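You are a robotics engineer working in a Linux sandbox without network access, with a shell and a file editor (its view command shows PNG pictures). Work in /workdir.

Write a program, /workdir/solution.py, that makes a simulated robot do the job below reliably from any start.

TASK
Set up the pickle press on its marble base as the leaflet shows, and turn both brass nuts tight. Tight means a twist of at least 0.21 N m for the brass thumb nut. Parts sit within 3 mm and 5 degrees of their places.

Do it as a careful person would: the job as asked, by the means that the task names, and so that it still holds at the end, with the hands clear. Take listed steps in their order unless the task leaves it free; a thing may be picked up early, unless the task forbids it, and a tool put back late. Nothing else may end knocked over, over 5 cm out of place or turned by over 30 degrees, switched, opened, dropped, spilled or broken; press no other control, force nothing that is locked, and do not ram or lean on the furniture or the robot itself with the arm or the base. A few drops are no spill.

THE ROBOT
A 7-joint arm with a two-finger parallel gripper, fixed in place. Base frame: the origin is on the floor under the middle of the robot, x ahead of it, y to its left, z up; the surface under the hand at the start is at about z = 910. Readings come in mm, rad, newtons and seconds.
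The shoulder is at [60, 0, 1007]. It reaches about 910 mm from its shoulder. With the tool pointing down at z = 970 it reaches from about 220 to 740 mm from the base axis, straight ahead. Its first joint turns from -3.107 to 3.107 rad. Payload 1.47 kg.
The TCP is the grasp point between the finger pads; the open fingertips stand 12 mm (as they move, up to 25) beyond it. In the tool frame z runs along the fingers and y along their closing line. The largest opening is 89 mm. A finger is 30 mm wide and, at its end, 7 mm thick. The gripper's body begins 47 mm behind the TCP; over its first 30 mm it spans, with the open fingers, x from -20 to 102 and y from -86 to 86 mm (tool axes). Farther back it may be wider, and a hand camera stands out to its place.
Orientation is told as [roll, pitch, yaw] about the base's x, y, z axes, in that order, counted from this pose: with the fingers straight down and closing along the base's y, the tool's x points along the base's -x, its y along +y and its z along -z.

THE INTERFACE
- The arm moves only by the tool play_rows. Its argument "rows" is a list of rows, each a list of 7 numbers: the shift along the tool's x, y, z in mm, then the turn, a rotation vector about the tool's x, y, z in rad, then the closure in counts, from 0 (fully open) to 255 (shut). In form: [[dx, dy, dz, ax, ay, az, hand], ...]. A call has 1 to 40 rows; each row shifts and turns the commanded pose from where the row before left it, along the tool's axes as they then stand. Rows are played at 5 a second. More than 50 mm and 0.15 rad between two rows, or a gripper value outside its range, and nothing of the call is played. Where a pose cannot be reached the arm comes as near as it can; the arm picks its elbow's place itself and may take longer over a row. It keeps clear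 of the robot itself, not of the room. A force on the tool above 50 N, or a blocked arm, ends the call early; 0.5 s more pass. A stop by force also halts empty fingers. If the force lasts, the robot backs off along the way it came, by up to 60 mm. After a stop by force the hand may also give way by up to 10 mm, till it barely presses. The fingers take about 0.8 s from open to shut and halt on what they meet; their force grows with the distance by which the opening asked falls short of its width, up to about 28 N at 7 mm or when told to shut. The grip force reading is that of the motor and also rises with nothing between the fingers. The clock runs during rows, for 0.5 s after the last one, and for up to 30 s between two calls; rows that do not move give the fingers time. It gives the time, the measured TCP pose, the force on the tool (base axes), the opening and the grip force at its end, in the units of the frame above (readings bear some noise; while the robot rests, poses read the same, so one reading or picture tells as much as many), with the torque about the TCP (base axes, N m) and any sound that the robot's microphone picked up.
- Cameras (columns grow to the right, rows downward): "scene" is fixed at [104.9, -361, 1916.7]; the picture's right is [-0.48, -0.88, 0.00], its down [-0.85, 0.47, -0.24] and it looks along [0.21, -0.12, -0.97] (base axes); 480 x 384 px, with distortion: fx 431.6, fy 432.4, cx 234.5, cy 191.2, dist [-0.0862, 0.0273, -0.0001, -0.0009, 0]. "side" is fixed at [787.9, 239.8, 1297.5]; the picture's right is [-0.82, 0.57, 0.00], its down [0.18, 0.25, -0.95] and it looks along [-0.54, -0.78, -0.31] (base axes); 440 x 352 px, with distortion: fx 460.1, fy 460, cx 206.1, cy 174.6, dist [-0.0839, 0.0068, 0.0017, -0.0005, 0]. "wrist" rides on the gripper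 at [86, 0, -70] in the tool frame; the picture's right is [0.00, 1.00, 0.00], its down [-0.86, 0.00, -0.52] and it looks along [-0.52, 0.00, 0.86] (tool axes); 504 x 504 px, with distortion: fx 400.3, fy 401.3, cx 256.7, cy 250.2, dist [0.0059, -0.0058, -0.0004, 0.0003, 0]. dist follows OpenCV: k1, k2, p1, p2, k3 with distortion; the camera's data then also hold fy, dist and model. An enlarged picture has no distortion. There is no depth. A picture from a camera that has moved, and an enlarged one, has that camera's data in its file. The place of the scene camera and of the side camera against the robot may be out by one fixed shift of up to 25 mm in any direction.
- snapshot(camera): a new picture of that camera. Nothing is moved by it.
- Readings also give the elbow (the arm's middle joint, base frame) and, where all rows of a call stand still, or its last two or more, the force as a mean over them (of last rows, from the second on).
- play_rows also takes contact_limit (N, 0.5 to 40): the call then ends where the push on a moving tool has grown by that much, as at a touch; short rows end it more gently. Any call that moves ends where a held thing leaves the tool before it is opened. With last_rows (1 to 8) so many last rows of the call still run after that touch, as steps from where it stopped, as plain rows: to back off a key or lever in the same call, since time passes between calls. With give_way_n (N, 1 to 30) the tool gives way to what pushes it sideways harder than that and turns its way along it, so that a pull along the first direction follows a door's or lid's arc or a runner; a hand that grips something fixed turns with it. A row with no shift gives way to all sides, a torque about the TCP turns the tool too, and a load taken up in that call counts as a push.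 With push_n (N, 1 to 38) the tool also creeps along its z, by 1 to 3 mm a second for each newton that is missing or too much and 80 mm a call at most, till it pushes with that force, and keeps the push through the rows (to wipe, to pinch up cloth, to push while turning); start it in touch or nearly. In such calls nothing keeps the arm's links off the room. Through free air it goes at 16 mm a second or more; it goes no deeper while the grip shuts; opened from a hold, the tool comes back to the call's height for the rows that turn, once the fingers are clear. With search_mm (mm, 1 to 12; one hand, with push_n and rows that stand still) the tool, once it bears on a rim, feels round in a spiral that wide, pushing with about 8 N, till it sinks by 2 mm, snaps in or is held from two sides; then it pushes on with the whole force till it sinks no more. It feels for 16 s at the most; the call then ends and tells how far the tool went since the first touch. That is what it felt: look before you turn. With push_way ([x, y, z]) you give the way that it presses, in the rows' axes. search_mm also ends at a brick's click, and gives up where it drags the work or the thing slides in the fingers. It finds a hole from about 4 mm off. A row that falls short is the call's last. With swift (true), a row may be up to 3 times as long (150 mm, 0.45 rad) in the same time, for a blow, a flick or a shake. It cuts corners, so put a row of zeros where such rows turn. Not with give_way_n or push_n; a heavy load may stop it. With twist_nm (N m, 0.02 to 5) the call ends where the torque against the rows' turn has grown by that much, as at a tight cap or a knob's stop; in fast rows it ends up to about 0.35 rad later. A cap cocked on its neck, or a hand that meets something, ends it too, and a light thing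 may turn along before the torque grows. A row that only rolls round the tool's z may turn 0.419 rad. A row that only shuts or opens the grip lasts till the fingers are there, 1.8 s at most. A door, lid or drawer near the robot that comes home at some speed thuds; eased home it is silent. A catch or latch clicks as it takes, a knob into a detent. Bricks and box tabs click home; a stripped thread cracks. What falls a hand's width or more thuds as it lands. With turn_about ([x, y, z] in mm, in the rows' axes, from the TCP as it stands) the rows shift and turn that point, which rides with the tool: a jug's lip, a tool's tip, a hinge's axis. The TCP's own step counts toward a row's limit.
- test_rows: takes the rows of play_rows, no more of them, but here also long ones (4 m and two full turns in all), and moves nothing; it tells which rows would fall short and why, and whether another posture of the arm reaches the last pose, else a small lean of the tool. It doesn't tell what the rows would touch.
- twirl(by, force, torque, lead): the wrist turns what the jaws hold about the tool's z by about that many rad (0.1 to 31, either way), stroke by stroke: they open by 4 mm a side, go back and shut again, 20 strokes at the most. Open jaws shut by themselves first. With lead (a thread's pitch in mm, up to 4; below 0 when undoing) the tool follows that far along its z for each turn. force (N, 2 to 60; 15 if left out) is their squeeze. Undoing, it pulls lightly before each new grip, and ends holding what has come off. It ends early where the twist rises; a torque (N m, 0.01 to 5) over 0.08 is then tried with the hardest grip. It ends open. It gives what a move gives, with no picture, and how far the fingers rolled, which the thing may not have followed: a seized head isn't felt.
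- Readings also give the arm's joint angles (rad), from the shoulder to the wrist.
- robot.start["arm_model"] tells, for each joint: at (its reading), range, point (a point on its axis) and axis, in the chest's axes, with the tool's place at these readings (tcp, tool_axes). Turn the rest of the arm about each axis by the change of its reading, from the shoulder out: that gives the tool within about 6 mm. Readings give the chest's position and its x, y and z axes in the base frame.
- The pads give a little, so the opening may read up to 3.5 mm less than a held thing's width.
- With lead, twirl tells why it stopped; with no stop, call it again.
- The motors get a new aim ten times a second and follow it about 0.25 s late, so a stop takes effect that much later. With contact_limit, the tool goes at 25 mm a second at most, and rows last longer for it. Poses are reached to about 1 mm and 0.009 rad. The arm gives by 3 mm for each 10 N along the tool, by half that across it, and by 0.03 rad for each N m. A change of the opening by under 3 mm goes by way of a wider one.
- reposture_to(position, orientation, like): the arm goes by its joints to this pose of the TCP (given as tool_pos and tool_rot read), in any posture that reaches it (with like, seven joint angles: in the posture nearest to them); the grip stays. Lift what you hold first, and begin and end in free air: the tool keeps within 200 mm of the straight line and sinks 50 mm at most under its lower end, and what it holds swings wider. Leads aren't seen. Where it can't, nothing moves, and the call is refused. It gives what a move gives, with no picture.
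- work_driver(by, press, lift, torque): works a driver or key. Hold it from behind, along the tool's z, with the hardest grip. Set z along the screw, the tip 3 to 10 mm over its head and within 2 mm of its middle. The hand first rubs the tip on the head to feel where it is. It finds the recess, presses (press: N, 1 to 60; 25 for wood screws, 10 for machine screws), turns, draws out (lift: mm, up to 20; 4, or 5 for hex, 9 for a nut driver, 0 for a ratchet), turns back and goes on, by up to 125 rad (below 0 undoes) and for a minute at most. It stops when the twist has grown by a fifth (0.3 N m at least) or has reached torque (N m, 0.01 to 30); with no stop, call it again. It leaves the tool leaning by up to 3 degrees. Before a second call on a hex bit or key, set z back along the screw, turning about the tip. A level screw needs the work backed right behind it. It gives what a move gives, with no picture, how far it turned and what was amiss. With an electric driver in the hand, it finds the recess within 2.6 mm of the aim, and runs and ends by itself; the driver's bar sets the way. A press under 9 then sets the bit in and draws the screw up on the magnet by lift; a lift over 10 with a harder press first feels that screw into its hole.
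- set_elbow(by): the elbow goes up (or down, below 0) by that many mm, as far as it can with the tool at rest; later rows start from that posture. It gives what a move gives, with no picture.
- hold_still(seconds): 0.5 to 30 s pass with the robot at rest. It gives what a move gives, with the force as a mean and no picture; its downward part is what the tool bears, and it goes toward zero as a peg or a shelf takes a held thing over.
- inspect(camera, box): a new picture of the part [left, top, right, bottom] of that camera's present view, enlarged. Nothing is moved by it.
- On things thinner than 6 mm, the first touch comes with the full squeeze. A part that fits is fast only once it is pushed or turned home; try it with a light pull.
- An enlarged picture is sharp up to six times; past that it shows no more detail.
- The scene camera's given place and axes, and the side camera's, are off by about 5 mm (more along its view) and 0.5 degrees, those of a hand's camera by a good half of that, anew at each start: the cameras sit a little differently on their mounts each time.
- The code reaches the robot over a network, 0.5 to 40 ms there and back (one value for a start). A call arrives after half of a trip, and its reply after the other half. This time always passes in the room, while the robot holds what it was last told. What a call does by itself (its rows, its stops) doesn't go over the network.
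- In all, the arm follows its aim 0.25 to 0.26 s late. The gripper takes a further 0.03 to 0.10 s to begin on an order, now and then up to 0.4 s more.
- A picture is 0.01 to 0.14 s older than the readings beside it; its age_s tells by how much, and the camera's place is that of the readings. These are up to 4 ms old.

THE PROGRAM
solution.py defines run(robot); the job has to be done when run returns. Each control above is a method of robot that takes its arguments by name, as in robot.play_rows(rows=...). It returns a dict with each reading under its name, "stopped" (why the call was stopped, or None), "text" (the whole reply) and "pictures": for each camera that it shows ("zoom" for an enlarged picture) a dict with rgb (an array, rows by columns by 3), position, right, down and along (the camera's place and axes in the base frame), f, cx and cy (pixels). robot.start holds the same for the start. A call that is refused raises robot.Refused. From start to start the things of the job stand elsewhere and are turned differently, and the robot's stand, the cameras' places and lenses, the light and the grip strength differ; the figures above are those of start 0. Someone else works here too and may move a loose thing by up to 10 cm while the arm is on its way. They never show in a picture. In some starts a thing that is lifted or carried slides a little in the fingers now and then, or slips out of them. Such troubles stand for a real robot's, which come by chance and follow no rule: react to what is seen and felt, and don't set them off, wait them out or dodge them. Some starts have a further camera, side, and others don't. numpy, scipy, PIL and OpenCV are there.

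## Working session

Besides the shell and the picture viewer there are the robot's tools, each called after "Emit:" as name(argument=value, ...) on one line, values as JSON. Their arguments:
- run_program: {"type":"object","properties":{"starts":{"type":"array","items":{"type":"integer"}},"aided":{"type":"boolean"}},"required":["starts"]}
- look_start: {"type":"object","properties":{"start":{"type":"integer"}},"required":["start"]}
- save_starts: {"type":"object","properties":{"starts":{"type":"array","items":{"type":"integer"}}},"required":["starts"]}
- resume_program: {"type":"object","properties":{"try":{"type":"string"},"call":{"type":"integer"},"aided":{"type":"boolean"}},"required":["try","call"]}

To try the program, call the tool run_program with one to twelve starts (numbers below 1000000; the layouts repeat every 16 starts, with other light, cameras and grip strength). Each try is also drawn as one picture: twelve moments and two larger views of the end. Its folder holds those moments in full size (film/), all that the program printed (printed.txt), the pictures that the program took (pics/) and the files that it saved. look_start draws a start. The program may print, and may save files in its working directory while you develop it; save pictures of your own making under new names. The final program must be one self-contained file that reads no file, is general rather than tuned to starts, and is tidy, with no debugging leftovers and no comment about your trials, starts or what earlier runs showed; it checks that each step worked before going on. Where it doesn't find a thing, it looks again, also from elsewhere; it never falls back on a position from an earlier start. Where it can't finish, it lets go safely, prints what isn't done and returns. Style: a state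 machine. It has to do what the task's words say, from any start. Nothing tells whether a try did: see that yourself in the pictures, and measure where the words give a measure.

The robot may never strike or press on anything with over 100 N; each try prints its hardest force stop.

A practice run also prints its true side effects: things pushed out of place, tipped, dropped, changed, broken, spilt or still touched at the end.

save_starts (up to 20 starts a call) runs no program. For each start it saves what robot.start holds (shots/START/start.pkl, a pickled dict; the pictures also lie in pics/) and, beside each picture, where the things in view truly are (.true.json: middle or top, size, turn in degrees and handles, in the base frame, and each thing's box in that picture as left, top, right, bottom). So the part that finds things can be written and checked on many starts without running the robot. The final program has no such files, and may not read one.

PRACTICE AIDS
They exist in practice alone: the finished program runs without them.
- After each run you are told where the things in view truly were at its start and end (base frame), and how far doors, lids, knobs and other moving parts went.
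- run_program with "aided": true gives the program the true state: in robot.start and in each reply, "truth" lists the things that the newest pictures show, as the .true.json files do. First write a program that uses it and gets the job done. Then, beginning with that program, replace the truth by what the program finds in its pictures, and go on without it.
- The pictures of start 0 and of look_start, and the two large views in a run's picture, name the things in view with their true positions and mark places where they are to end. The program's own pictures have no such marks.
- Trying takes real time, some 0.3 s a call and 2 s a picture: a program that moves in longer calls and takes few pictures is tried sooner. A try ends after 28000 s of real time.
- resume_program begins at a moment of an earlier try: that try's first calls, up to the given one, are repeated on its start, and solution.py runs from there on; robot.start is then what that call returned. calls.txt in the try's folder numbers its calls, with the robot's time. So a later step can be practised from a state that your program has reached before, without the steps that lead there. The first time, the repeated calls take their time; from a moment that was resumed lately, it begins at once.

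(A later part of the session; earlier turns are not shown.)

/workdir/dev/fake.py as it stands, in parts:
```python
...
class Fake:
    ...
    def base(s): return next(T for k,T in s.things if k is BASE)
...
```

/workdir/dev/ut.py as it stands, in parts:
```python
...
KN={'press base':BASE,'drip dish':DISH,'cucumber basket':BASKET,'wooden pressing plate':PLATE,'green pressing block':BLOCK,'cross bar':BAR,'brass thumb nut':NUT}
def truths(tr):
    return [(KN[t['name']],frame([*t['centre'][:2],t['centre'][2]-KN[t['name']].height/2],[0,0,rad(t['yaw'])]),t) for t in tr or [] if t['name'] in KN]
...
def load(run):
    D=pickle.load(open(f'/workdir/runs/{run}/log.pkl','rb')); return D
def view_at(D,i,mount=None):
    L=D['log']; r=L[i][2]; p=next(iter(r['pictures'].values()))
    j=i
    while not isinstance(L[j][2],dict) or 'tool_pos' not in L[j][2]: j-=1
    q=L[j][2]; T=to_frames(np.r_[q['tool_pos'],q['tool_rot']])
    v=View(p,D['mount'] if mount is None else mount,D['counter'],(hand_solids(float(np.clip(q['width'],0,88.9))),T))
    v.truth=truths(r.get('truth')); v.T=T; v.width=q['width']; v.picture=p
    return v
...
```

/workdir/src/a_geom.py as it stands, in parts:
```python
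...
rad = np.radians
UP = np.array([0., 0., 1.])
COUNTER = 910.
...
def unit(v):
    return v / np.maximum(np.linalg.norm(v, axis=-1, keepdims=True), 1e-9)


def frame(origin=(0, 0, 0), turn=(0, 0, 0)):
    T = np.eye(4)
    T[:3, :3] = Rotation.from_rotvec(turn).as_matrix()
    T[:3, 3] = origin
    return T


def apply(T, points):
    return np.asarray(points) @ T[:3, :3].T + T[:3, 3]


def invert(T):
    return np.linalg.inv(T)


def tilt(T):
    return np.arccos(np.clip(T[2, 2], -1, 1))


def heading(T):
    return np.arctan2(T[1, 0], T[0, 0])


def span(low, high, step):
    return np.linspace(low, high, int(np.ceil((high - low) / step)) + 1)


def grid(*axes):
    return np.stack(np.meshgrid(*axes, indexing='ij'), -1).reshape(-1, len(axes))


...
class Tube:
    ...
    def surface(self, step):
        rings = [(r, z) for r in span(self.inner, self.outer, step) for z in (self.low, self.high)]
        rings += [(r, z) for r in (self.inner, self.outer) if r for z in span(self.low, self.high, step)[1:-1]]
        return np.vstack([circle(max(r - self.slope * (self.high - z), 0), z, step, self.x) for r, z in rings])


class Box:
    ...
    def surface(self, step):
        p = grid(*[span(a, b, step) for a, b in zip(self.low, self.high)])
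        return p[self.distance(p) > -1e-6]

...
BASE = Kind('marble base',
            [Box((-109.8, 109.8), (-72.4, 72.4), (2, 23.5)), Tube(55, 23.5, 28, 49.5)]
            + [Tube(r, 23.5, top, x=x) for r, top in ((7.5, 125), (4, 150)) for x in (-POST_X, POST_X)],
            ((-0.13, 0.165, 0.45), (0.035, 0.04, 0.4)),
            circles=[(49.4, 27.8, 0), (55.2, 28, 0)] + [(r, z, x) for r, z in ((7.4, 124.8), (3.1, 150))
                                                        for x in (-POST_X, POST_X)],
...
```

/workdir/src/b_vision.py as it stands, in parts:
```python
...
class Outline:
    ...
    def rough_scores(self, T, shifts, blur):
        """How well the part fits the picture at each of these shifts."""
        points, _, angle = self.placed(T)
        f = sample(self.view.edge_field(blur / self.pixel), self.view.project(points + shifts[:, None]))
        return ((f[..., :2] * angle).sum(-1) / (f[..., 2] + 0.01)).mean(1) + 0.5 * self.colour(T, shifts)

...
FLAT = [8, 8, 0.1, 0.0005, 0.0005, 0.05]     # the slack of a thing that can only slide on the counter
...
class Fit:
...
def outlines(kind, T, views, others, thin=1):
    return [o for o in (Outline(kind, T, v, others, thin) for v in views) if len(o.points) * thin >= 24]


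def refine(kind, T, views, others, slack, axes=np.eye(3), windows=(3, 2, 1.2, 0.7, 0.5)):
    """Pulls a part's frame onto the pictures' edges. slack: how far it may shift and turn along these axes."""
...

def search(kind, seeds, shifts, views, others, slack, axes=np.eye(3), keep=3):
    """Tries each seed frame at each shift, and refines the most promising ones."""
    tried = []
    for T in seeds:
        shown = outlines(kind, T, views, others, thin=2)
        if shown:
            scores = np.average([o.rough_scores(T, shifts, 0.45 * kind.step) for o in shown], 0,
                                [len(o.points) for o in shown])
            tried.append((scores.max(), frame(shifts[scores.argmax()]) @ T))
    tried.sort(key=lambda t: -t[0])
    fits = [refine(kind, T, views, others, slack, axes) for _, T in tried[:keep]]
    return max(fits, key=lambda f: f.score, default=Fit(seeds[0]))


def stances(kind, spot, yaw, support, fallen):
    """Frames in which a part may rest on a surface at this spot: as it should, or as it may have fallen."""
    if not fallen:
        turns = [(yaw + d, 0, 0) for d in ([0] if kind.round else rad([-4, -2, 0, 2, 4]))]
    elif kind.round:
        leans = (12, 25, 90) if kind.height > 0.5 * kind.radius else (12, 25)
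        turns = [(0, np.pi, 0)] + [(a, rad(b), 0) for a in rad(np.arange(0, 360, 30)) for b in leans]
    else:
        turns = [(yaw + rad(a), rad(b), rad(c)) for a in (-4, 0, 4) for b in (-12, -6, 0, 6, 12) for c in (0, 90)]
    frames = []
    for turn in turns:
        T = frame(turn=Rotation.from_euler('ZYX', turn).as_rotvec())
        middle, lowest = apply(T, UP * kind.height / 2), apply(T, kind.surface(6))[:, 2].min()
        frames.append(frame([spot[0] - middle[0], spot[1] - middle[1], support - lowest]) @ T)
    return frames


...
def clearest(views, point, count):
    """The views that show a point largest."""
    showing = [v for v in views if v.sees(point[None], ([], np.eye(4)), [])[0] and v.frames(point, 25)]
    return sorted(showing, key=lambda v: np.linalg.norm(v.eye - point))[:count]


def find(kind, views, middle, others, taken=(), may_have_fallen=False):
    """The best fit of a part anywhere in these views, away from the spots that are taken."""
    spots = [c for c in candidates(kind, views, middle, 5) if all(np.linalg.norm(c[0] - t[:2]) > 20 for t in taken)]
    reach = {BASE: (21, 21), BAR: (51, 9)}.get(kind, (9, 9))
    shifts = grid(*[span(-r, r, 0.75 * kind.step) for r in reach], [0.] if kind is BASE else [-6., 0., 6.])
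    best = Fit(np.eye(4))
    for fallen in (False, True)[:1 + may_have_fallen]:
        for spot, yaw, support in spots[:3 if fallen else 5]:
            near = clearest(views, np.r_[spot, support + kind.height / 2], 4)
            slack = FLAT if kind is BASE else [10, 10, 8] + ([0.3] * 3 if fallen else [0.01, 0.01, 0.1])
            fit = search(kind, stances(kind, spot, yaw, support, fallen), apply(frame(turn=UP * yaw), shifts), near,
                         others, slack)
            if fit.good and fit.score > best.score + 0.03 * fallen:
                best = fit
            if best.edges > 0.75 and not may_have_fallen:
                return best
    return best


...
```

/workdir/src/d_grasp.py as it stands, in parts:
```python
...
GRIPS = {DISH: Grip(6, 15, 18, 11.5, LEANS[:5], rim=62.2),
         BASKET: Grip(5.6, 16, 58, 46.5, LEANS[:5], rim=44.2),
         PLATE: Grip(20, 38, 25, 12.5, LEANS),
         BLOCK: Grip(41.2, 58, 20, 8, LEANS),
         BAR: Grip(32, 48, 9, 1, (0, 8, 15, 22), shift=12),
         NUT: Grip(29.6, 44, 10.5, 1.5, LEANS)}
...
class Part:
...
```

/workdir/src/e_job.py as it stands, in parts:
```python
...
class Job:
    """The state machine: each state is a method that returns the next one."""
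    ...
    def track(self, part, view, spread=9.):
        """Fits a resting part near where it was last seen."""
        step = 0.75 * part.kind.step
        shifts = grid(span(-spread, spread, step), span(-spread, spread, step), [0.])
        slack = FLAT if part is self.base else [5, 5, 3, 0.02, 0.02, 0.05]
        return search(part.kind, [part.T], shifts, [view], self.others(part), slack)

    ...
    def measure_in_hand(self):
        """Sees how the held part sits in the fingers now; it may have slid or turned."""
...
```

```bash
cd /workdir && python - <<'E'
s=open('src/b_vision.py').read()
old=s[s.index("def search("):s.index("def stances(")]
new='''def search(kind, seeds, shifts, views, others, slack, axes=np.eye(3), keep=5):
    """Tries each seed frame at each shift, and refines the most promising ones."""
    tried = []
    for T in seeds:
        shown = outlines(kind, T, views, others, thin=2)
        if shown:
            scores = np.average([o.rough_scores(T, shifts, 0.45 * kind.step) for o in shown], 0,
                                [len(o.points) for o in shown])
            for _ in range(min(keep, 4 if len(seeds) == 1 else 2)):
                peak = scores.argmax()
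                tried.append((scores[peak], frame(shifts[peak]) @ T))
                scores[np.linalg.norm(shifts - shifts[peak], axis=1) < 1.6 * kind.step] = -1
    tried.sort(key=lambda t: -t[0])
    fits = [refine(kind, T, views, others, slack, axes) for score, T in tried[:keep] if score > 0.6 * tried[0][0]]
    return max(fits, key=lambda f: f.score, default=Fit(seeds[0]))


'''
s=s.replace(old,new)
s=s.replace("middle, lowest = apply(T, UP * kind.height / 2), apply(T, kind.surface(6))[:, 2].min()","middle, lowest = apply(T, UP * kind.height / 2), apply(T, kind.surface(6))[:, 2].min() * fallen")
s=s.replace("""    shifts = grid(*[span(-r, r, 0.75 * kind.step) for r in reach], [0.] if kind is BASE else [-6., 0., 6.])
""","""    shifts = grid(*[span(-r, r, 0.75 * kind.step) for r in reach], [0.])
""")
old=s[s.index("        for spot, yaw, support in spots[:3"):s.index("            if fit.good and fit.score > best.score + 0.03 * fallen")]
new='''        for spot, yaw, support in spots[:3 if fallen else 5]:
            near = clearest(views, np.r_[spot, support + kind.height / 2], 4)
            slack = FLAT if kind is BASE else [10, 10, 8] + ([0.3] * 3 if fallen else [0.01, 0.01, 0.1])
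            sight = np.mean([unit(v.eye - np.r_[spot, support]) for v in near] + [UP * 1e-3], 0)
            levels = [0.] if kind is BASE else span(COUNTER, COUNTER + 24, 4) - support
            tried = apply(frame(turn=UP * yaw), shifts) + np.outer(levels, sight / sight[2])[:, None]
            fit = search(kind, stances(kind, spot, yaw, support, fallen), tried.reshape(-1, 3), near, others, slack)
'''
s=s.replace(old,new)
s=s.replace("for d in ([0] if kind.round else rad([-4, -2, 0, 2, 4]))]","for d in ([0] if kind.round else rad([-3, -1, 1, 3]))]")
open('src/b_vision.py','w').write(s)
E
cat > dev/t8.py <<'E'
# close-up evaluation: repeats the logged tracks and in-hand measurements with the present vision
exec(open('/workdir/dev/ut.py').read())
import re
rng=np.random.default_rng(1)
class R0:
    def __init__(s,st): s.start=st
for run in sys.argv[1:]:
    D=load(run); L=D['log']; job=Job(R0(L[0][2])); job.middle=truths(L[0][2]['truth'])[0][1][:3,3]
    state=None; out={}; world={}
    for line_ in open(f'/workdir/runs/{run}/trace.txt'):
        m=re.match(r'\s*(\d+)\s+\S+ == (\w+) ',line_)
        if m: state=m[2]; continue
        m=re.match(r'\s*(\d+)\s+\S+\s+(?:oracle|search e\S+ c\S+) (\w+ \w+)',line_)
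        if not m: continue
        i=int(m[1]); v=view_at(D,i); kind=next(k for k in KN.values() if k.name==m[2])
        if (i,kind) in world: continue
        world[i,kind]=1
        ts=[x for x in v.truth if x[0] is kind]
        if not ts: continue
        k,T,t=min(ts,key=lambda x:np.linalg.norm(x[1][:3,3]-v.T[:3,3]))
        job.parts=[Part(a,T=b) for a,b,_ in v.truth if a is not BASE]; job.base.T=next((b for a,b,_ in v.truth if a is BASE),None)
        part=job.part=job.base if kind is BASE else next(p for p in job.parts if p.T is T)
        job.arm.reading=next(r for n,a,r in L[i::-1] if isinstance(r,dict) and 'tool_pos' in r); job.arm.look=lambda *a:v
        t0=time.time()
        if state=='measure_in_hand' and kind is not BASE:
            slip=rng.choice([0,0,7,14]); job.in_hand=frame([rng.normal(0,1),0,-slip])@invert(v.T)@T
            if not GRIPS[kind].rim: job.in_hand[1,3]=0
            fits=[]; real=search
            def search(*a,**k): fits.append(real(*a,**k)); return fits[-1]
            try: job.measure_in_hand(); f=next(f for f in fits if f.T is part.T)
            except Trouble: f=fits[0]
            search=real; tag='hand'
        else:
            part.T=frame(np.r_[rng.normal(0,2,2),0])@T; f=job.track(part,v); tag='base' if kind is BASE else state[:5]
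        e=apply(f.T,UP*k.height/2)-t['centre']; dy=np.degrees((heading(f.T)-heading(T)+np.pi/2)%np.pi-np.pi/2)
        s=f"{i} e{f.edges:.2f} c{f.colour:.2f} {e[0]:.1f},{e[1]:.1f},{e[2]:.1f}"+('' if k.round else f' y{dy:.1f}')+('' if k is BASE else f' t{np.degrees(tilt(f.T)):.1f}/{t["tilt"]}')
        if tag=='hand' and not GRIPS[k].rim: s+=f' Y{(invert(v.T)@f.T)[1,3]:.1f}/{(invert(v.T)@T)[1,3]:.1f}'
        bad=not f.good or np.abs(e).max()>2.2 or abs(np.degrees(tilt(f.T))-t['tilt'])>2.5
        out.setdefault(k.name,[]).append(('**' if bad else '')+tag[0]+s)
    print(run)
    for k,o in out.items(): print('  ',k.split()[-1],' | '.join(o),flush=True)
E
(python dev/t8.py 019_start16 019_start18 > /tmp/f1.txt & python dev/t8.py 019_start21 019_start28 > /tmp/f2.txt; wait); cat /tmp/f1.txt /tmp/f2.txt
```

```text
019_start16
   dish a30 e0.89 c0.80 1.3,0.6,0.1 t0.2/0 | t34 e0.85 c0.78 0.7,0.9,0.5 t0.2/0 | h39 e0.83 c0.83 0.8,0.9,0.8 t0.6/0 | h45 e0.82 c0.84 0.1,1.1,0.5 t0.2/0 | c48 e0.86 c0.85 0.4,0.8,-0.3 t0.3/0
   base b40 e0.72 c0.84 1.5,1.3,0.0 y-0.1 | b49 e0.58 c0.78 0.4,0.0,-0.0 y0.0 | b63 e0.80 c0.85 0.7,0.7,-0.0 y0.1 | b72 e0.83 c0.73 0.5,1.2,-0.0 y-0.0 | b86 e0.82 c0.62 -0.1,1.3,0.0 y0.1 | b95 e0.79 c0.75 0.2,1.0,-0.0 y0.1 | b109 e0.75 c0.77 0.3,1.4,-0.0 y0.0 | b118 e0.78 c0.76 0.3,1.2,-0.0 y-0.1 | b133 e0.75 c0.60 -0.0,0.6,-0.0 y0.0 | **b166 e0.00 c0.00 1.5,-3.3,0.0 y0.0 | b189 e0.75 c0.54 -0.3,0.2,-0.0 y-0.0 | b199 e0.88 c0.73 0.4,1.0,-0.0 y-0.0 | b213 e0.81 c0.49 0.8,1.6,-0.0 y0.0 | b226 e0.88 c0.47 0.1,0.3,-0.0 y-0.0 | b240 e0.79 c0.87 -0.1,0.9,-0.0 y-0.1 | b252 e0.78 c0.91 -0.2,0.7,-0.0 y-0.0
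   basket a53 e0.85 c0.72 0.5,1.5,0.9 t0.8/0 | t57 e0.84 c0.75 1.0,1.9,1.1 t0.7/0 | h62 e0.90 c0.79 0.3,1.8,0.5 t0.9/1 | h68 e0.88 c0.77 0.7,1.2,0.7 t0.7/0 | **c71 e0.82 c0.70 0.9,2.2,0.9 t0.8/0
   plate a76 e0.93 c0.83 0.1,0.5,0.1 t0.0/0 | t80 e0.92 c0.76 0.1,0.7,0.3 t0.1/0 | h85 e0.85 c0.72 0.0,0.9,0.3 t0.2/0 Y0.2/0.2 | h91 e0.82 c0.83 0.5,-1.6,-1.9 t0.0/0 Y0.6/0.1 | c94 e0.86 c0.85 0.6,0.5,-0.6 t0.2/0
   block a99 e0.91 c0.82 0.8,0.6,0.0 t0.2/0 | t103 e0.91 c0.81 0.9,0.8,0.2 t0.2/0 | h108 e0.84 c0.85 0.6,1.2,-0.5 t1.4/0 Y0.4/-0.3 | h114 e0.85 c0.84 0.8,1.5,0.2 t0.1/0 Y0.5/-0.4 | c117 e0.88 c0.83 0.8,1.3,-0.2 t0.5/0
   bar a123 e0.90 c0.95 -0.3,1.1,-0.7 y-0.4 t0.4/0 | t127 e0.93 c0.89 -0.2,1.1,0.4 y-0.3 t1.0/0 | **h132 e0.88 c0.25 1.0,0.9,-1.0 y0.4 t0.4/9 Y0.5/0.6 | **h140 e0.71 c0.24 -0.2,0.6,-2.8 y-0.3 t1.9/5 Y0.1/-0.5 | h149 e0.84 c0.20 -0.6,1.0,-1.2 y-0.1 t2.5/4 Y0.5/-0.7 | h155 e0.90 c0.21 -0.2,0.3,-0.1 y-0.0 t2.8/3 Y0.6/0.2 | h161 e0.86 c0.20 -0.0,0.6,-0.5 y-0.1 t2.4/3 Y0.2/-0.2 | h165 e0.87 c0.42 0.2,1.1,-1.2 y0.1 t2.1/3 Y0.7/-0.4 | h172 e0.92 c0.41 -0.1,0.7,-0.2 y0.1 t2.3/3 Y1.0/0.3 | c175 e0.95 c0.49 -0.2,1.1,0.1 y0.1 t0.1/0 | a179 e0.95 c0.52 -0.3,1.1,0.1 y0.1 t0.1/0 | t183 e0.93 c0.52 -0.2,1.3,-0.2 y0.1 t0.1/0 | h188 e0.91 c0.32 -0.0,0.5,0.2 y-0.3 t0.0/0 Y0.6/0.2 | h195 e0.90 c0.32 -0.0,0.3,-0.5 y-0.3 t0.2/0 Y0.4/0.1 | c198 e0.94 c0.33 0.4,0.7,-0.2 y-0.3 t0.2/0
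   nut a203 e0.90 c0.36 -0.4,0.7,0.3 t0.1/0 | t207 e0.76 c0.25 -0.0,0.9,0.3 t1.5/0 | h212 e0.78 c0.26 -0.6,0.6,0.6 t0.1/0 Y0.8/-0.0 | h218 e0.74 c0.32 -0.2,1.7,0.1 t0.7/0 Y1.2/-0.1 | c225 e0.91 c0.79 0.4,0.2,0.5 t0.1/0 | a230 e0.94 c0.61 0.5,-0.2,0.9 t0.2/0 | t234 e0.91 c0.56 0.4,-0.4,0.6 t0.2/0 | h239 e0.87 c0.55 0.2,0.4,-0.0 t0.5/1 Y-0.2/0.2 | h245 e0.86 c0.57 -0.1,0.2,0.3 t0.3/0 Y-0.4/-0.3 | c251 e0.89 c0.71 -0.5,0.1,0.2 t0.1/0
019_start18
   dish a30 e0.85 c0.82 0.5,-0.3,-0.1 t0.2/0 | t34 e0.76 c0.72 0.9,-0.1,0.7 t0.2/0 | h39 e0.82 c0.82 0.4,0.4,-0.2 t0.7/1 | **h45 e0.73 c0.93 -4.8,-0.1,-4.5 t1.0/0 | c48 e0.85 c0.91 1.0,0.8,0.3 t0.2/0
   base b40 e0.80 c0.90 0.8,-0.5,-0.0 y-0.6 | b49 e0.67 c0.87 0.7,-0.4,-0.0 y-0.6 | b63 e0.78 c0.92 1.6,-0.5,-0.0 y-0.4 | b72 e0.80 c0.89 1.1,-0.4,-0.0 y-0.5 | b86 e0.82 c0.81 0.9,0.3,-0.0 y-0.4 | b95 e0.83 c0.81 1.0,0.2,-0.0 y-0.5 | b109 e0.77 c0.82 1.0,-0.0,-0.0 y-0.5 | b118 e0.80 c0.80 1.4,0.1,0.0 y-0.5 | **b132 e0.72 c0.58 -7.6,8.2,-0.0 y-0.5 | b141 e0.79 c0.65 1.3,0.6,-0.0 y-0.7 | b155 e0.87 c0.57 1.0,0.1,0.0 y-0.4 | b167 e0.80 c0.62 1.6,0.5,-0.0 y-0.5 | b186 e0.81 c0.74 1.5,1.3,0.0 y-0.8 | b199 e0.83 c0.56 1.3,0.7,-0.0 y-0.5
   basket a53 e0.84 c0.72 1.3,0.5,1.4 t0.9/0 | t57 e0.85 c0.77 1.2,1.1,1.2 t0.9/0 | h62 e0.88 c0.78 1.5,1.0,0.8 t1.2/1 | h68 e0.88 c0.76 1.6,0.7,1.1 t0.9/0 | c71 e0.82 c0.70 1.4,0.7,1.4 t1.0/0
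   plate a76 e0.92 c0.84 0.5,0.5,0.7 t0.2/0 | t80 e0.92 c0.77 0.1,0.3,0.6 t0.2/0 | h85 e0.90 c0.73 0.0,0.6,0.2 t0.1/0 Y-0.6/-0.0 | h91 e0.86 c0.68 0.1,0.2,-0.7 t0.2/0 Y-0.6/-0.4 | c94 e0.87 c0.76 0.5,0.1,0.4 t0.5/0
   block a99 e0.89 c0.78 0.6,0.5,0.2 t0.6/0 | t103 e0.88 c0.72 0.4,0.1,0.7 t0.3/0 | h108 e0.82 c0.79 0.9,0.9,0.5 t0.0/0 Y-0.5/0.7 | h114 e0.85 c0.83 0.8,0.5,0.6 t0.2/0 Y-0.6/0.3 | c117 e0.86 c0.82 1.0,0.9,0.5 t0.5/0
   bar a122 e0.95 c0.94 0.7,1.6,0.2 y0.4 t0.2/0 | t126 e0.94 c0.96 0.8,1.5,-0.0 y0.4 t0.1/0 | **h131 e0.92 c0.50 1.1,-0.0,0.3 y0.0 t0.1/3 Y1.2/0.4 | h137 e0.90 c0.55 1.1,1.0,0.3 y-0.2 t0.1/2 Y1.1/-0.4 | c140 e0.93 c0.67 1.3,1.2,-0.1 y-0.3 t0.0/0
   nut a145 e0.91 c0.73 0.4,1.2,1.2 t0.1/0 | t149 e0.88 c0.72 0.1,1.1,0.8 t0.2/0 | h154 e0.78 c0.62 0.0,1.0,0.5 t0.0/1 Y0.7/-0.2 | h160 e0.74 c0.71 0.8,0.4,0.5 t1.0/0 Y0.4/0.3 | c166 e0.89 c0.78 0.0,0.9,0.7 t0.0/0 | a176 e0.93 c0.54 0.3,1.5,0.4 t0.3/0 | t180 e0.90 c0.45 -0.2,1.4,0.8 t0.1/0 | h185 e0.84 c0.63 1.7,0.6,-0.2 t0.4/0 Y1.0/0.1 | h191 e0.70 c0.64 1.2,1.2,0.5 t0.9/0 Y1.0/-0.3 | c198 e0.85 c0.42 0.2,0.5,0.4 t0.2/0
019_start21
   dish a30 e0.89 c0.80 -0.1,-0.6,-0.0 t0.1/0 | t34 e0.83 c0.55 -0.5,-0.5,0.4 t0.1/0 | h39 e0.84 c0.83 0.0,-1.0,0.5 t0.5/1 | h45 e0.84 c0.83 0.4,-1.4,0.1 t0.1/0 | c48 e0.88 c0.87 0.3,-1.3,-0.2 t0.2/0
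   base b40 e0.73 c0.75 0.9,-0.7,0.0 y0.0 | b49 e0.69 c0.68 -0.4,-1.9,0.0 y-0.0 | b63 e0.82 c0.72 0.7,-0.5,0.0 y0.0 | b72 e0.76 c0.73 0.5,-1.0,-0.0 y-0.2 | b86 e0.71 c0.69 0.1,-1.4,-0.0 y-0.0 | b95 e0.67 c0.62 -0.2,-1.4,-0.0 y-0.2 | b109 e0.76 c0.71 -0.4,-1.1,-0.0 y0.0 | b118 e0.75 c0.65 -0.2,-1.1,-0.1 y-0.1 | **b132 e0.67 c0.59 3.6,3.4,-0.0 y0.1 | b141 e0.79 c0.66 -0.1,-0.7,-0.0 y0.0 | b155 e0.65 c0.59 -0.1,-0.1,0.0 y0.1 | **b167 e0.61 c0.80 2.9,2.3,-0.0 y-0.3 | b181 e0.83 c0.95 -0.1,-1.4,-0.0 y0.3 | b194 e0.85 c0.83 -0.5,-0.8,-0.0 y0.0
   basket a53 e0.87 c0.71 -0.6,-1.1,1.1 t0.8/0 | t57 e0.88 c0.84 -0.5,-0.8,0.7 t0.7/0 | h62 e0.88 c0.74 -0.6,-0.7,0.8 t1.1/1 | h68 e0.88 c0.76 -0.3,-0.6,0.6 t0.7/0 | c71 e0.83 c0.71 -0.2,-0.0,1.8 t0.4/0
   plate a76 e0.92 c0.87 -0.6,-0.6,0.1 t0.1/0 | t80 e0.92 c0.83 -0.2,-0.5,0.4 t0.1/0 | h85 e0.92 c0.75 -0.5,-1.5,-0.5 t0.3/0 Y0.4/0.1 | h91 e0.85 c0.79 -0.9,-1.2,-1.1 t0.3/0 Y0.2/0.3 | c94 e0.87 c0.82 -0.8,-1.3,-0.4 t0.2/0
   block a99 e0.90 c0.81 -0.1,-0.4,-0.1 t0.6/0 | t103 e0.91 c0.79 -0.3,-0.5,-0.2 t0.2/0 | h108 e0.85 c0.82 -0.5,-0.5,-0.4 t0.3/0 Y-0.5/-0.2 | h114 e0.84 c0.84 -0.1,-1.2,0.1 t0.4/0 Y-0.2/-0.5 | c117 e0.90 c0.84 0.1,-1.4,-0.5 t0.9/0
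   bar a122 e0.95 c0.91 -0.5,-0.9,-0.4 y-0.1 t0.2/0 | t126 e0.93 c0.93 -0.6,-1.0,-0.5 y-0.1 t0.1/0 | h131 e0.92 c0.83 -0.2,-0.5,-0.3 y-0.2 t0.1/0 Y0.4/0.3 | h137 e0.91 c0.85 -0.1,-0.3,-0.1 y-0.2 t0.2/0 Y0.2/0.1 | c140 e0.95 c0.85 -0.1,-0.4,0.1 y-0.2 t0.1/0
   nut a145 e0.93 c0.78 0.4,-0.6,0.7 t0.1/0 | t149 e0.90 c0.78 0.4,-0.6,0.3 t0.1/0 | h154 e0.87 c0.72 -0.1,-0.1,-0.3 t0.6/0 Y0.4/0.4 | h160 e0.85 c0.75 0.3,-0.2,0.9 t0.4/0 Y0.2/-0.1 | c166 e0.88 c0.69 -1.1,-0.3,-0.0 t0.1/0 | a171 e0.91 c0.62 -1.1,-0.4,0.0 t0.2/0 | t175 e0.86 c0.54 -1.5,-0.2,0.1 t0.2/0 | h180 e0.85 c0.47 -0.4,-1.0,-0.5 t0.3/0 Y-0.8/0.2 | h186 e0.85 c0.47 -1.1,-0.6,0.1 t0.2/0 Y-0.4/0.3 | c193 e0.91 c0.62 -0.7,-1.3,0.3 t0.1/0
019_start28
   dish a29 e0.86 c0.82 -0.8,0.3,0.0 t0.2/0 | t33 e0.82 c0.66 -0.8,0.7,0.2 t0.1/0 | h38 e0.81 c0.72 -0.7,0.9,0.4 t0.2/0 | h44 e0.83 c0.79 -0.6,0.0,0.8 t0.5/0 | c47 e0.87 c0.85 -0.1,0.2,-0.2 t0.2/0
   base b39 e0.71 c0.83 -0.4,-0.4,0.0 y0.1 | b48 e0.61 c0.80 -0.5,-0.8,0.0 y0.1 | **b62 e0.57 c0.85 1.7,7.7,-0.0 y0.2 | b71 e0.79 c0.86 -0.5,-0.1,-0.0 y0.1 | b85 e0.83 c0.66 -0.9,0.6,-0.0 y-0.0 | b94 e0.76 c0.64 -1.1,0.4,-0.0 y-0.0 | b108 e0.87 c0.77 -1.3,0.7,-0.0 y-0.1 | b117 e0.85 c0.79 -1.3,0.6,-0.0 y-0.1 | **b131 e0.72 c0.60 -0.7,-5.0,-0.0 y0.1 | b141 e0.83 c0.75 -1.1,0.2,-0.0 y0.1 | b155 e0.74 c0.54 -0.9,0.6,-0.0 y-0.1 | b168 e0.82 c0.44 -0.5,-0.3,0.0 y0.1 | b182 e0.81 c0.84 -1.1,-0.4,0.0 y-0.0 | b194 e0.80 c0.82 -0.9,-0.2,-0.0 y-0.1
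   basket a52 e0.86 c0.76 -1.7,-0.1,1.1 t0.5/0 | t56 e0.82 c0.74 -1.8,0.4,1.1 t0.5/0 | h61 e0.78 c0.75 -1.9,-0.2,1.1 t1.1/1 | h67 e0.78 c0.82 0.1,0.2,-0.6 t0.4/0 | c70 e0.85 c0.72 -1.9,-0.1,1.6 t0.5/0
   plate a75 e0.90 c0.62 -0.9,0.5,0.3 t0.3/0 | t79 e0.91 c0.43 -1.3,0.5,0.4 t0.2/0 | h84 e0.86 c0.44 -0.6,1.2,-0.4 t0.5/0 Y0.7/-0.6 | h90 e0.85 c0.24 0.1,1.7,-0.3 t0.2/0 Y0.6/-0.6 | c93 e0.84 c0.66 0.0,1.5,-1.0 t0.6/0
   block a98 e0.89 c0.43 -1.3,0.6,0.1 t0.2/0 | t102 e0.85 c0.34 -1.0,0.6,0.6 t1.8/0 | h107 e0.85 c0.36 -0.6,0.8,0.2 t2.4/0 Y1.0/0.0 | h113 e0.85 c0.35 -0.5,0.4,0.7 t2.4/0 Y1.0/0.5 | c116 e0.81 c0.71 -0.3,0.6,-0.3 t1.6/0
   bar a121 e0.95 c0.94 -1.1,0.8,0.3 y0.0 t0.3/0 | t125 e0.93 c0.94 -1.1,0.7,-0.2 y0.0 t0.1/0 | h130 e0.91 c0.27 -0.6,0.8,0.1 y-0.2 t0.2/0 Y0.8/0.1 | h137 e0.90 c0.31 -0.4,1.1,-0.4 y-0.2 t0.2/0 Y0.9/0.4 | c140 e0.90 c0.25 -0.6,1.1,-0.2 y-0.2 t0.3/0
   nut a145 e0.89 c0.30 -1.3,-0.1,0.0 t0.2/0 | t149 e0.77 c0.34 -1.2,0.4,0.1 t1.1/0 | h154 e0.74 c0.42 -0.7,0.4,0.5 t0.1/0 Y1.0/0.3 | h160 e0.74 c0.49 -1.3,-0.0,0.3 t0.6/0 Y0.9/-0.4 | c167 e0.89 c0.77 0.0,-0.2,0.6 t0.1/0 | a172 e0.93 c0.63 -0.3,-0.2,1.1 t0.1/0 | t176 e0.90 c0.58 -0.3,-0.3,0.2 t0.0/0 | h181 e0.87 c0.58 -0.5,0.3,-0.5 t0.1/0 Y0.4/0.5 | h187 e0.87 c0.62 -0.3,-0.0,0.5 t0.3/0 Y0.1/0.0 | c193 e0.88 c0.47 -0.6,-0.4,0.1 t0.2/0
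```

```bash
cd /workdir && wc -l src/*.py dev/*.py && cat build.sh && cat src/a_geom.py
```

```text
   199 src/a_geom.py
   357 src/b_vision.py
   259 src/c_motion.py
    86 src/d_grasp.py
   468 src/e_job.py
    24 dev/e1.py
    19 dev/e10.py
    25 dev/e11.py
    19 dev/e12.py
    36 dev/e2.py
    22 dev/e3.py
    19 dev/e4.py
    13 dev/e5.py
    10 dev/e6.py
    31 dev/e7.py
    16 dev/e8.py
    44 dev/e9.py
   121 dev/fake.py
   107 dev/lib0.py
    25 dev/oracle.py
    18 dev/t1.py
    17 dev/t2.py
    20 dev/t3.py
    34 dev/t4.py
    51 dev/t5.py
    25 dev/t6.py
    14 dev/t7.py
    41 dev/t8.py
    29 dev/ut.py
    82 dev/vis0.py
    60 dev/wrap.py
  2291 total
#!/bin/bash
# build.sh [dev [extra.py]]
cd /workdir; cat src/*.py > solution.py
[ "$1" = dev ] && cat dev/wrap.py $2 >> solution.py
python -m py_compile solution.py && wc -l solution.py
"""Sets up the pickle press on its marble base and turns both brass nuts tight.

Units are mm, rad and N. A "frame" is a 4 x 4 transform; a part's frame has its origin in the middle
of its foot and z along its axis. A "pose" of the hand is [x, y, z, roll, pitch, yaw] as the robot
reads it, with the yaw unwrapped so that it tells the wrist joint's turn.
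"""
from dataclasses import dataclass, field
from functools import lru_cache

import cv2
import numpy as np
from scipy import ndimage
from scipy.optimize import least_squares
from scipy.spatial.transform import Rotation

rad = np.radians
UP = np.array([0., 0., 1.])
COUNTER = 910.
SHOULDER = np.array([60., 0., 1007.])
TOOL_DOWN = np.diag([-1., 1., -1.])
FULL_OPENING = 88.9


class Trouble(Exception):
    """A step did not go as planned."""


# ---------------------------------------------------------------- geometry

def unit(v):
    return v / np.maximum(np.linalg.norm(v, axis=-1, keepdims=True), 1e-9)


def frame(origin=(0, 0, 0), turn=(0, 0, 0)):
    T = np.eye(4)
    T[:3, :3] = Rotation.from_rotvec(turn).as_matrix()
    T[:3, 3] = origin
    return T


def apply(T, points):
    return np.asarray(points) @ T[:3, :3].T + T[:3, 3]


def invert(T):
    return np.linalg.inv(T)


def tilt(T):
    return np.arccos(np.clip(T[2, 2], -1, 1))


def heading(T):
    return np.arctan2(T[1, 0], T[0, 0])


def span(low, high, step):
    return np.linspace(low, high, int(np.ceil((high - low) / step)) + 1)


def grid(*axes):
    return np.stack(np.meshgrid(*axes, indexing='ij'), -1).reshape(-1, len(axes))


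def circle(radius, z, step, x=0.):
    a = span(0, 2 * np.pi, min(step / max(radius, 1e-3), 0.8))[:-1]
    return np.c_[x + radius * np.cos(a), radius * np.sin(a), np.full_like(a, z)]


class Tube:
    """An upright cylinder, hollow if it has an inner radius; its radii are less by taper at its foot."""

    def __init__(self, outer, low, high, inner=0., x=0., taper=0.):
        self.outer, self.low, self.high, self.inner, self.x = outer, low, high, inner, x
        self.slope = taper / (high - low)

    def distance(self, p):
        r = np.hypot(p[..., 0] - self.x, p[..., 1]) + self.slope * (self.high - p[..., 2])
        d = np.maximum(r - self.outer, np.maximum(self.low - p[..., 2], p[..., 2] - self.high))
        return np.maximum(d, self.inner - r) if self.inner else d

    def surface(self, step):
        rings = [(r, z) for r in span(self.inner, self.outer, step) for z in (self.low, self.high)]
        rings += [(r, z) for r in (self.inner, self.outer) if r for z in span(self.low, self.high, step)[1:-1]]
        return np.vstack([circle(max(r - self.slope * (self.high - z), 0), z, step, self.x) for r, z in rings])


class Box:
    def __init__(self, xs, ys, zs):
        self.low, self.high = np.sort(np.array([xs, ys, zs], float)).T

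    def distance(self, p):
        d = np.maximum(self.low - p, p - self.high)
        return np.maximum(d[..., 0], np.maximum(d[..., 1], d[..., 2]))

    def surface(self, step):
        p = grid(*[span(a, b, step) for a, b in zip(self.low, self.high)])
        return p[self.distance(p) > -1e-6]

    def edges(self):
        corners = grid(*zip(self.low, self.high))
        return [(a, b) for a in corners for b in corners if (a < b).sum() == 1 and (a <= b).all()]


def tip_length(opening):
    """How far the fingertips stand beyond the TCP."""
    return np.sqrt(55 ** 2 - (35.465 - (FULL_OPENING - opening) / 2) ** 2) - 30.04


def hand_solids(opening):
    """The fingers, the gripper's body, the camera and the wrist, in the tool frame."""
    y, tip = opening / 2, tip_length(opening)
    solids = [Box((-20, 20), (-54, 54), (-80, -47)), Box((-40, 40), (-54, 54), (-165, -80)),
              Box((-62, -40), (-25, 25), (-137, -93)), Box((40, 72), (-12, 12), (-135, -70)),
              Box((72, 104), (-16, 16), (-100, -53)), Tube(52, -290, -165)]
    for s in (-1, 1):
        solids += [Box((-15, 15), (s * y, s * (y + 7)), (tip - 40, tip)),
                   Box((-8, 8), (s * (y + 7), s * (y + 13.5)), (tip - 40, tip - 9)),
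                   Box((-16, 16), (s * y, s * (y + 27)), (tip - 55, tip - 36)),
                   Box((-20, 20), (s * y, s * min(y + 50, 86)), (-75, tip - 55))]
    return solids


# ---------------------------------------------------------------- the parts

@dataclass(eq=False)
class Kind:
    """Shape and look of a part."""
    name: str
    solids: list                 # the first one bears the part's colour
    colour: tuple                # mean and spread of log(R/G), log(B/G) and brightness, against the counter
    circles: list = ()           # visible round edges: radius, z, x
    limbs: list = ()             # round sides seen in outline: radius and z at both ends, x
    step: float = 2.             # distance between points along its edges

    @property
    def round(self):
        return isinstance(self.solids[0], Tube)

    @property
    def height(self):
        return self.surface(6)[:, 2].max()

    @property
    def radius(self):
        return np.linalg.norm(self.surface(6)[:, :2], axis=1).max()

    @lru_cache(maxsize=None)
    def surface(self, step):
        points = np.vstack([s.surface(step) for s in self.solids])
        return points[np.min([s.distance(points) for s in self.solids], 0) > -0.01]

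    def edges(self, eye):
        """Points on the part's edges and the edges' directions, for a camera at eye (part frame)."""
        points, along = [], []
        for r, z, x in self.circles:
            points.append(circle(r, z, min(self.step, r / 5), x))
            along.append(np.cross(UP, points[-1] - [x, 0, z]) / r)
        lines = [] if self.round else self.solids[0].edges()
        for r0, z0, r1, z1, x in self.limbs:
            grazing = (r0 + (r1 - r0) * (eye[2] - z0) / (z1 - z0)) / max(np.hypot(eye[0] - x, eye[1]), 1e-3)
            if grazing < 0.95:
                for a in np.arctan2(eye[1], eye[0] - x) + np.array([-1, 1]) * np.arccos(grazing):
                    lines.append([np.array([x + r * np.cos(a), r * np.sin(a), z]) for r, z in ((r0, z0), (r1, z1))])
        for a, b in lines:
            length = np.linalg.norm(b - a)
            points.append(a + np.outer(span(1, length - 1, self.step), b - a) / length)
            along.append(np.tile((b - a) / length, (len(points[-1]), 1)))
        return np.vstack(points), np.vstack(along)


POST_X = 86.
WOOD = ((0.15, -0.235, 0.1), (0.045, 0.06, 0.3))
BASE = Kind('marble base',
            [Box((-109.8, 109.8), (-72.4, 72.4), (2, 23.5)), Tube(55, 23.5, 28, 49.5)]
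            + [Tube(r, 23.5, top, x=x) for r, top in ((7.5, 125), (4, 150)) for x in (-POST_X, POST_X)],
            ((-0.13, 0.165, 0.45), (0.035, 0.04, 0.4)),
            circles=[(49.4, 27.8, 0), (55.2, 28, 0)] + [(r, z, x) for r, z in ((7.4, 124.8), (3.1, 150))
                                                        for x in (-POST_X, POST_X)],
            limbs=[(*limb, x) for limb in ((7.45, 26, 7.45, 124), (3.95, 126, 3.95, 148)) for x in (-POST_X, POST_X)],
            step=4)
DISH = Kind('drip dish', [Tube(62.5, 4.7, 9.2, 49), Tube(48, 0, 4.7), Tube(65, 4.7, 24, 62, taper=2.7)],
            ((-0.37, 0.42, 0.), (0.11, 0.09, 0.55)),
            circles=[(64.8, 23.2, 0), (61.9, 23.4, 0), (59.9, 11.2, 0), (49, 9.2, 0), (47.1, 4.7, 0), (62.2, 4.8, 0)],
            step=3)
BASKET = Kind('cucumber basket', [Tube(43, 40, 44), Tube(45.1, 0, 66, 43.4), Tube(44, 0, 40)],
              ((-0.24, -0.2, 0.5), (0.045, 0.09, 0.4)),
              circles=[(46.4, 64.3, 0), (43.5, 65.2, 0), (45.1, 0.9, 0), (43.3, 44, 0)],
              limbs=[(45.1, 2, 45.1, 62, 0)], step=2.5)
PLATE = Kind('pressing plate', [Tube(42, 0, 11), Tube(10, 11, 37)], WOOD,
             circles=[(41.9, 10.7, 0), (42, 1.7, 0), (8, 37, 0)], limbs=[(10, 13, 10, 33, 0)])
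BLOCK = Kind('pressing block', [Tube(21, 28, 40), Tube(21, 0, 28, 11)],
             ((-0.46, -0.15, -0.2), (0.09, 0.07, 0.45)),
             circles=[(20.7, 39.3, 0), (20.8, 0.3, 0), (11, 0, 0)], limbs=[(21, 2, 21, 38, 0)], step=1.5)
BAR = Kind('cross bar', [Box((-107.8, 107.8), (-15.9, 15.9), (0.2, 17.9))], WOOD,
           circles=[(4.95, z, x) for z in (0.2, 17.9) for x in (-POST_X, POST_X)], step=3)
NUT = Kind('thumb nut', [Tube(15, 6, 16, 4.2), Tube(8, 0, 6, 4.2)],
           ((0.19, -0.84, 0.), (0.1, 0.19, 0.6)),
           circles=[(14.65, 16, 0), (4.5, 16, 0), (14.75, 6.1, 0), (8, 0, 0), (4.5, 0, 0)], step=1.2)
```

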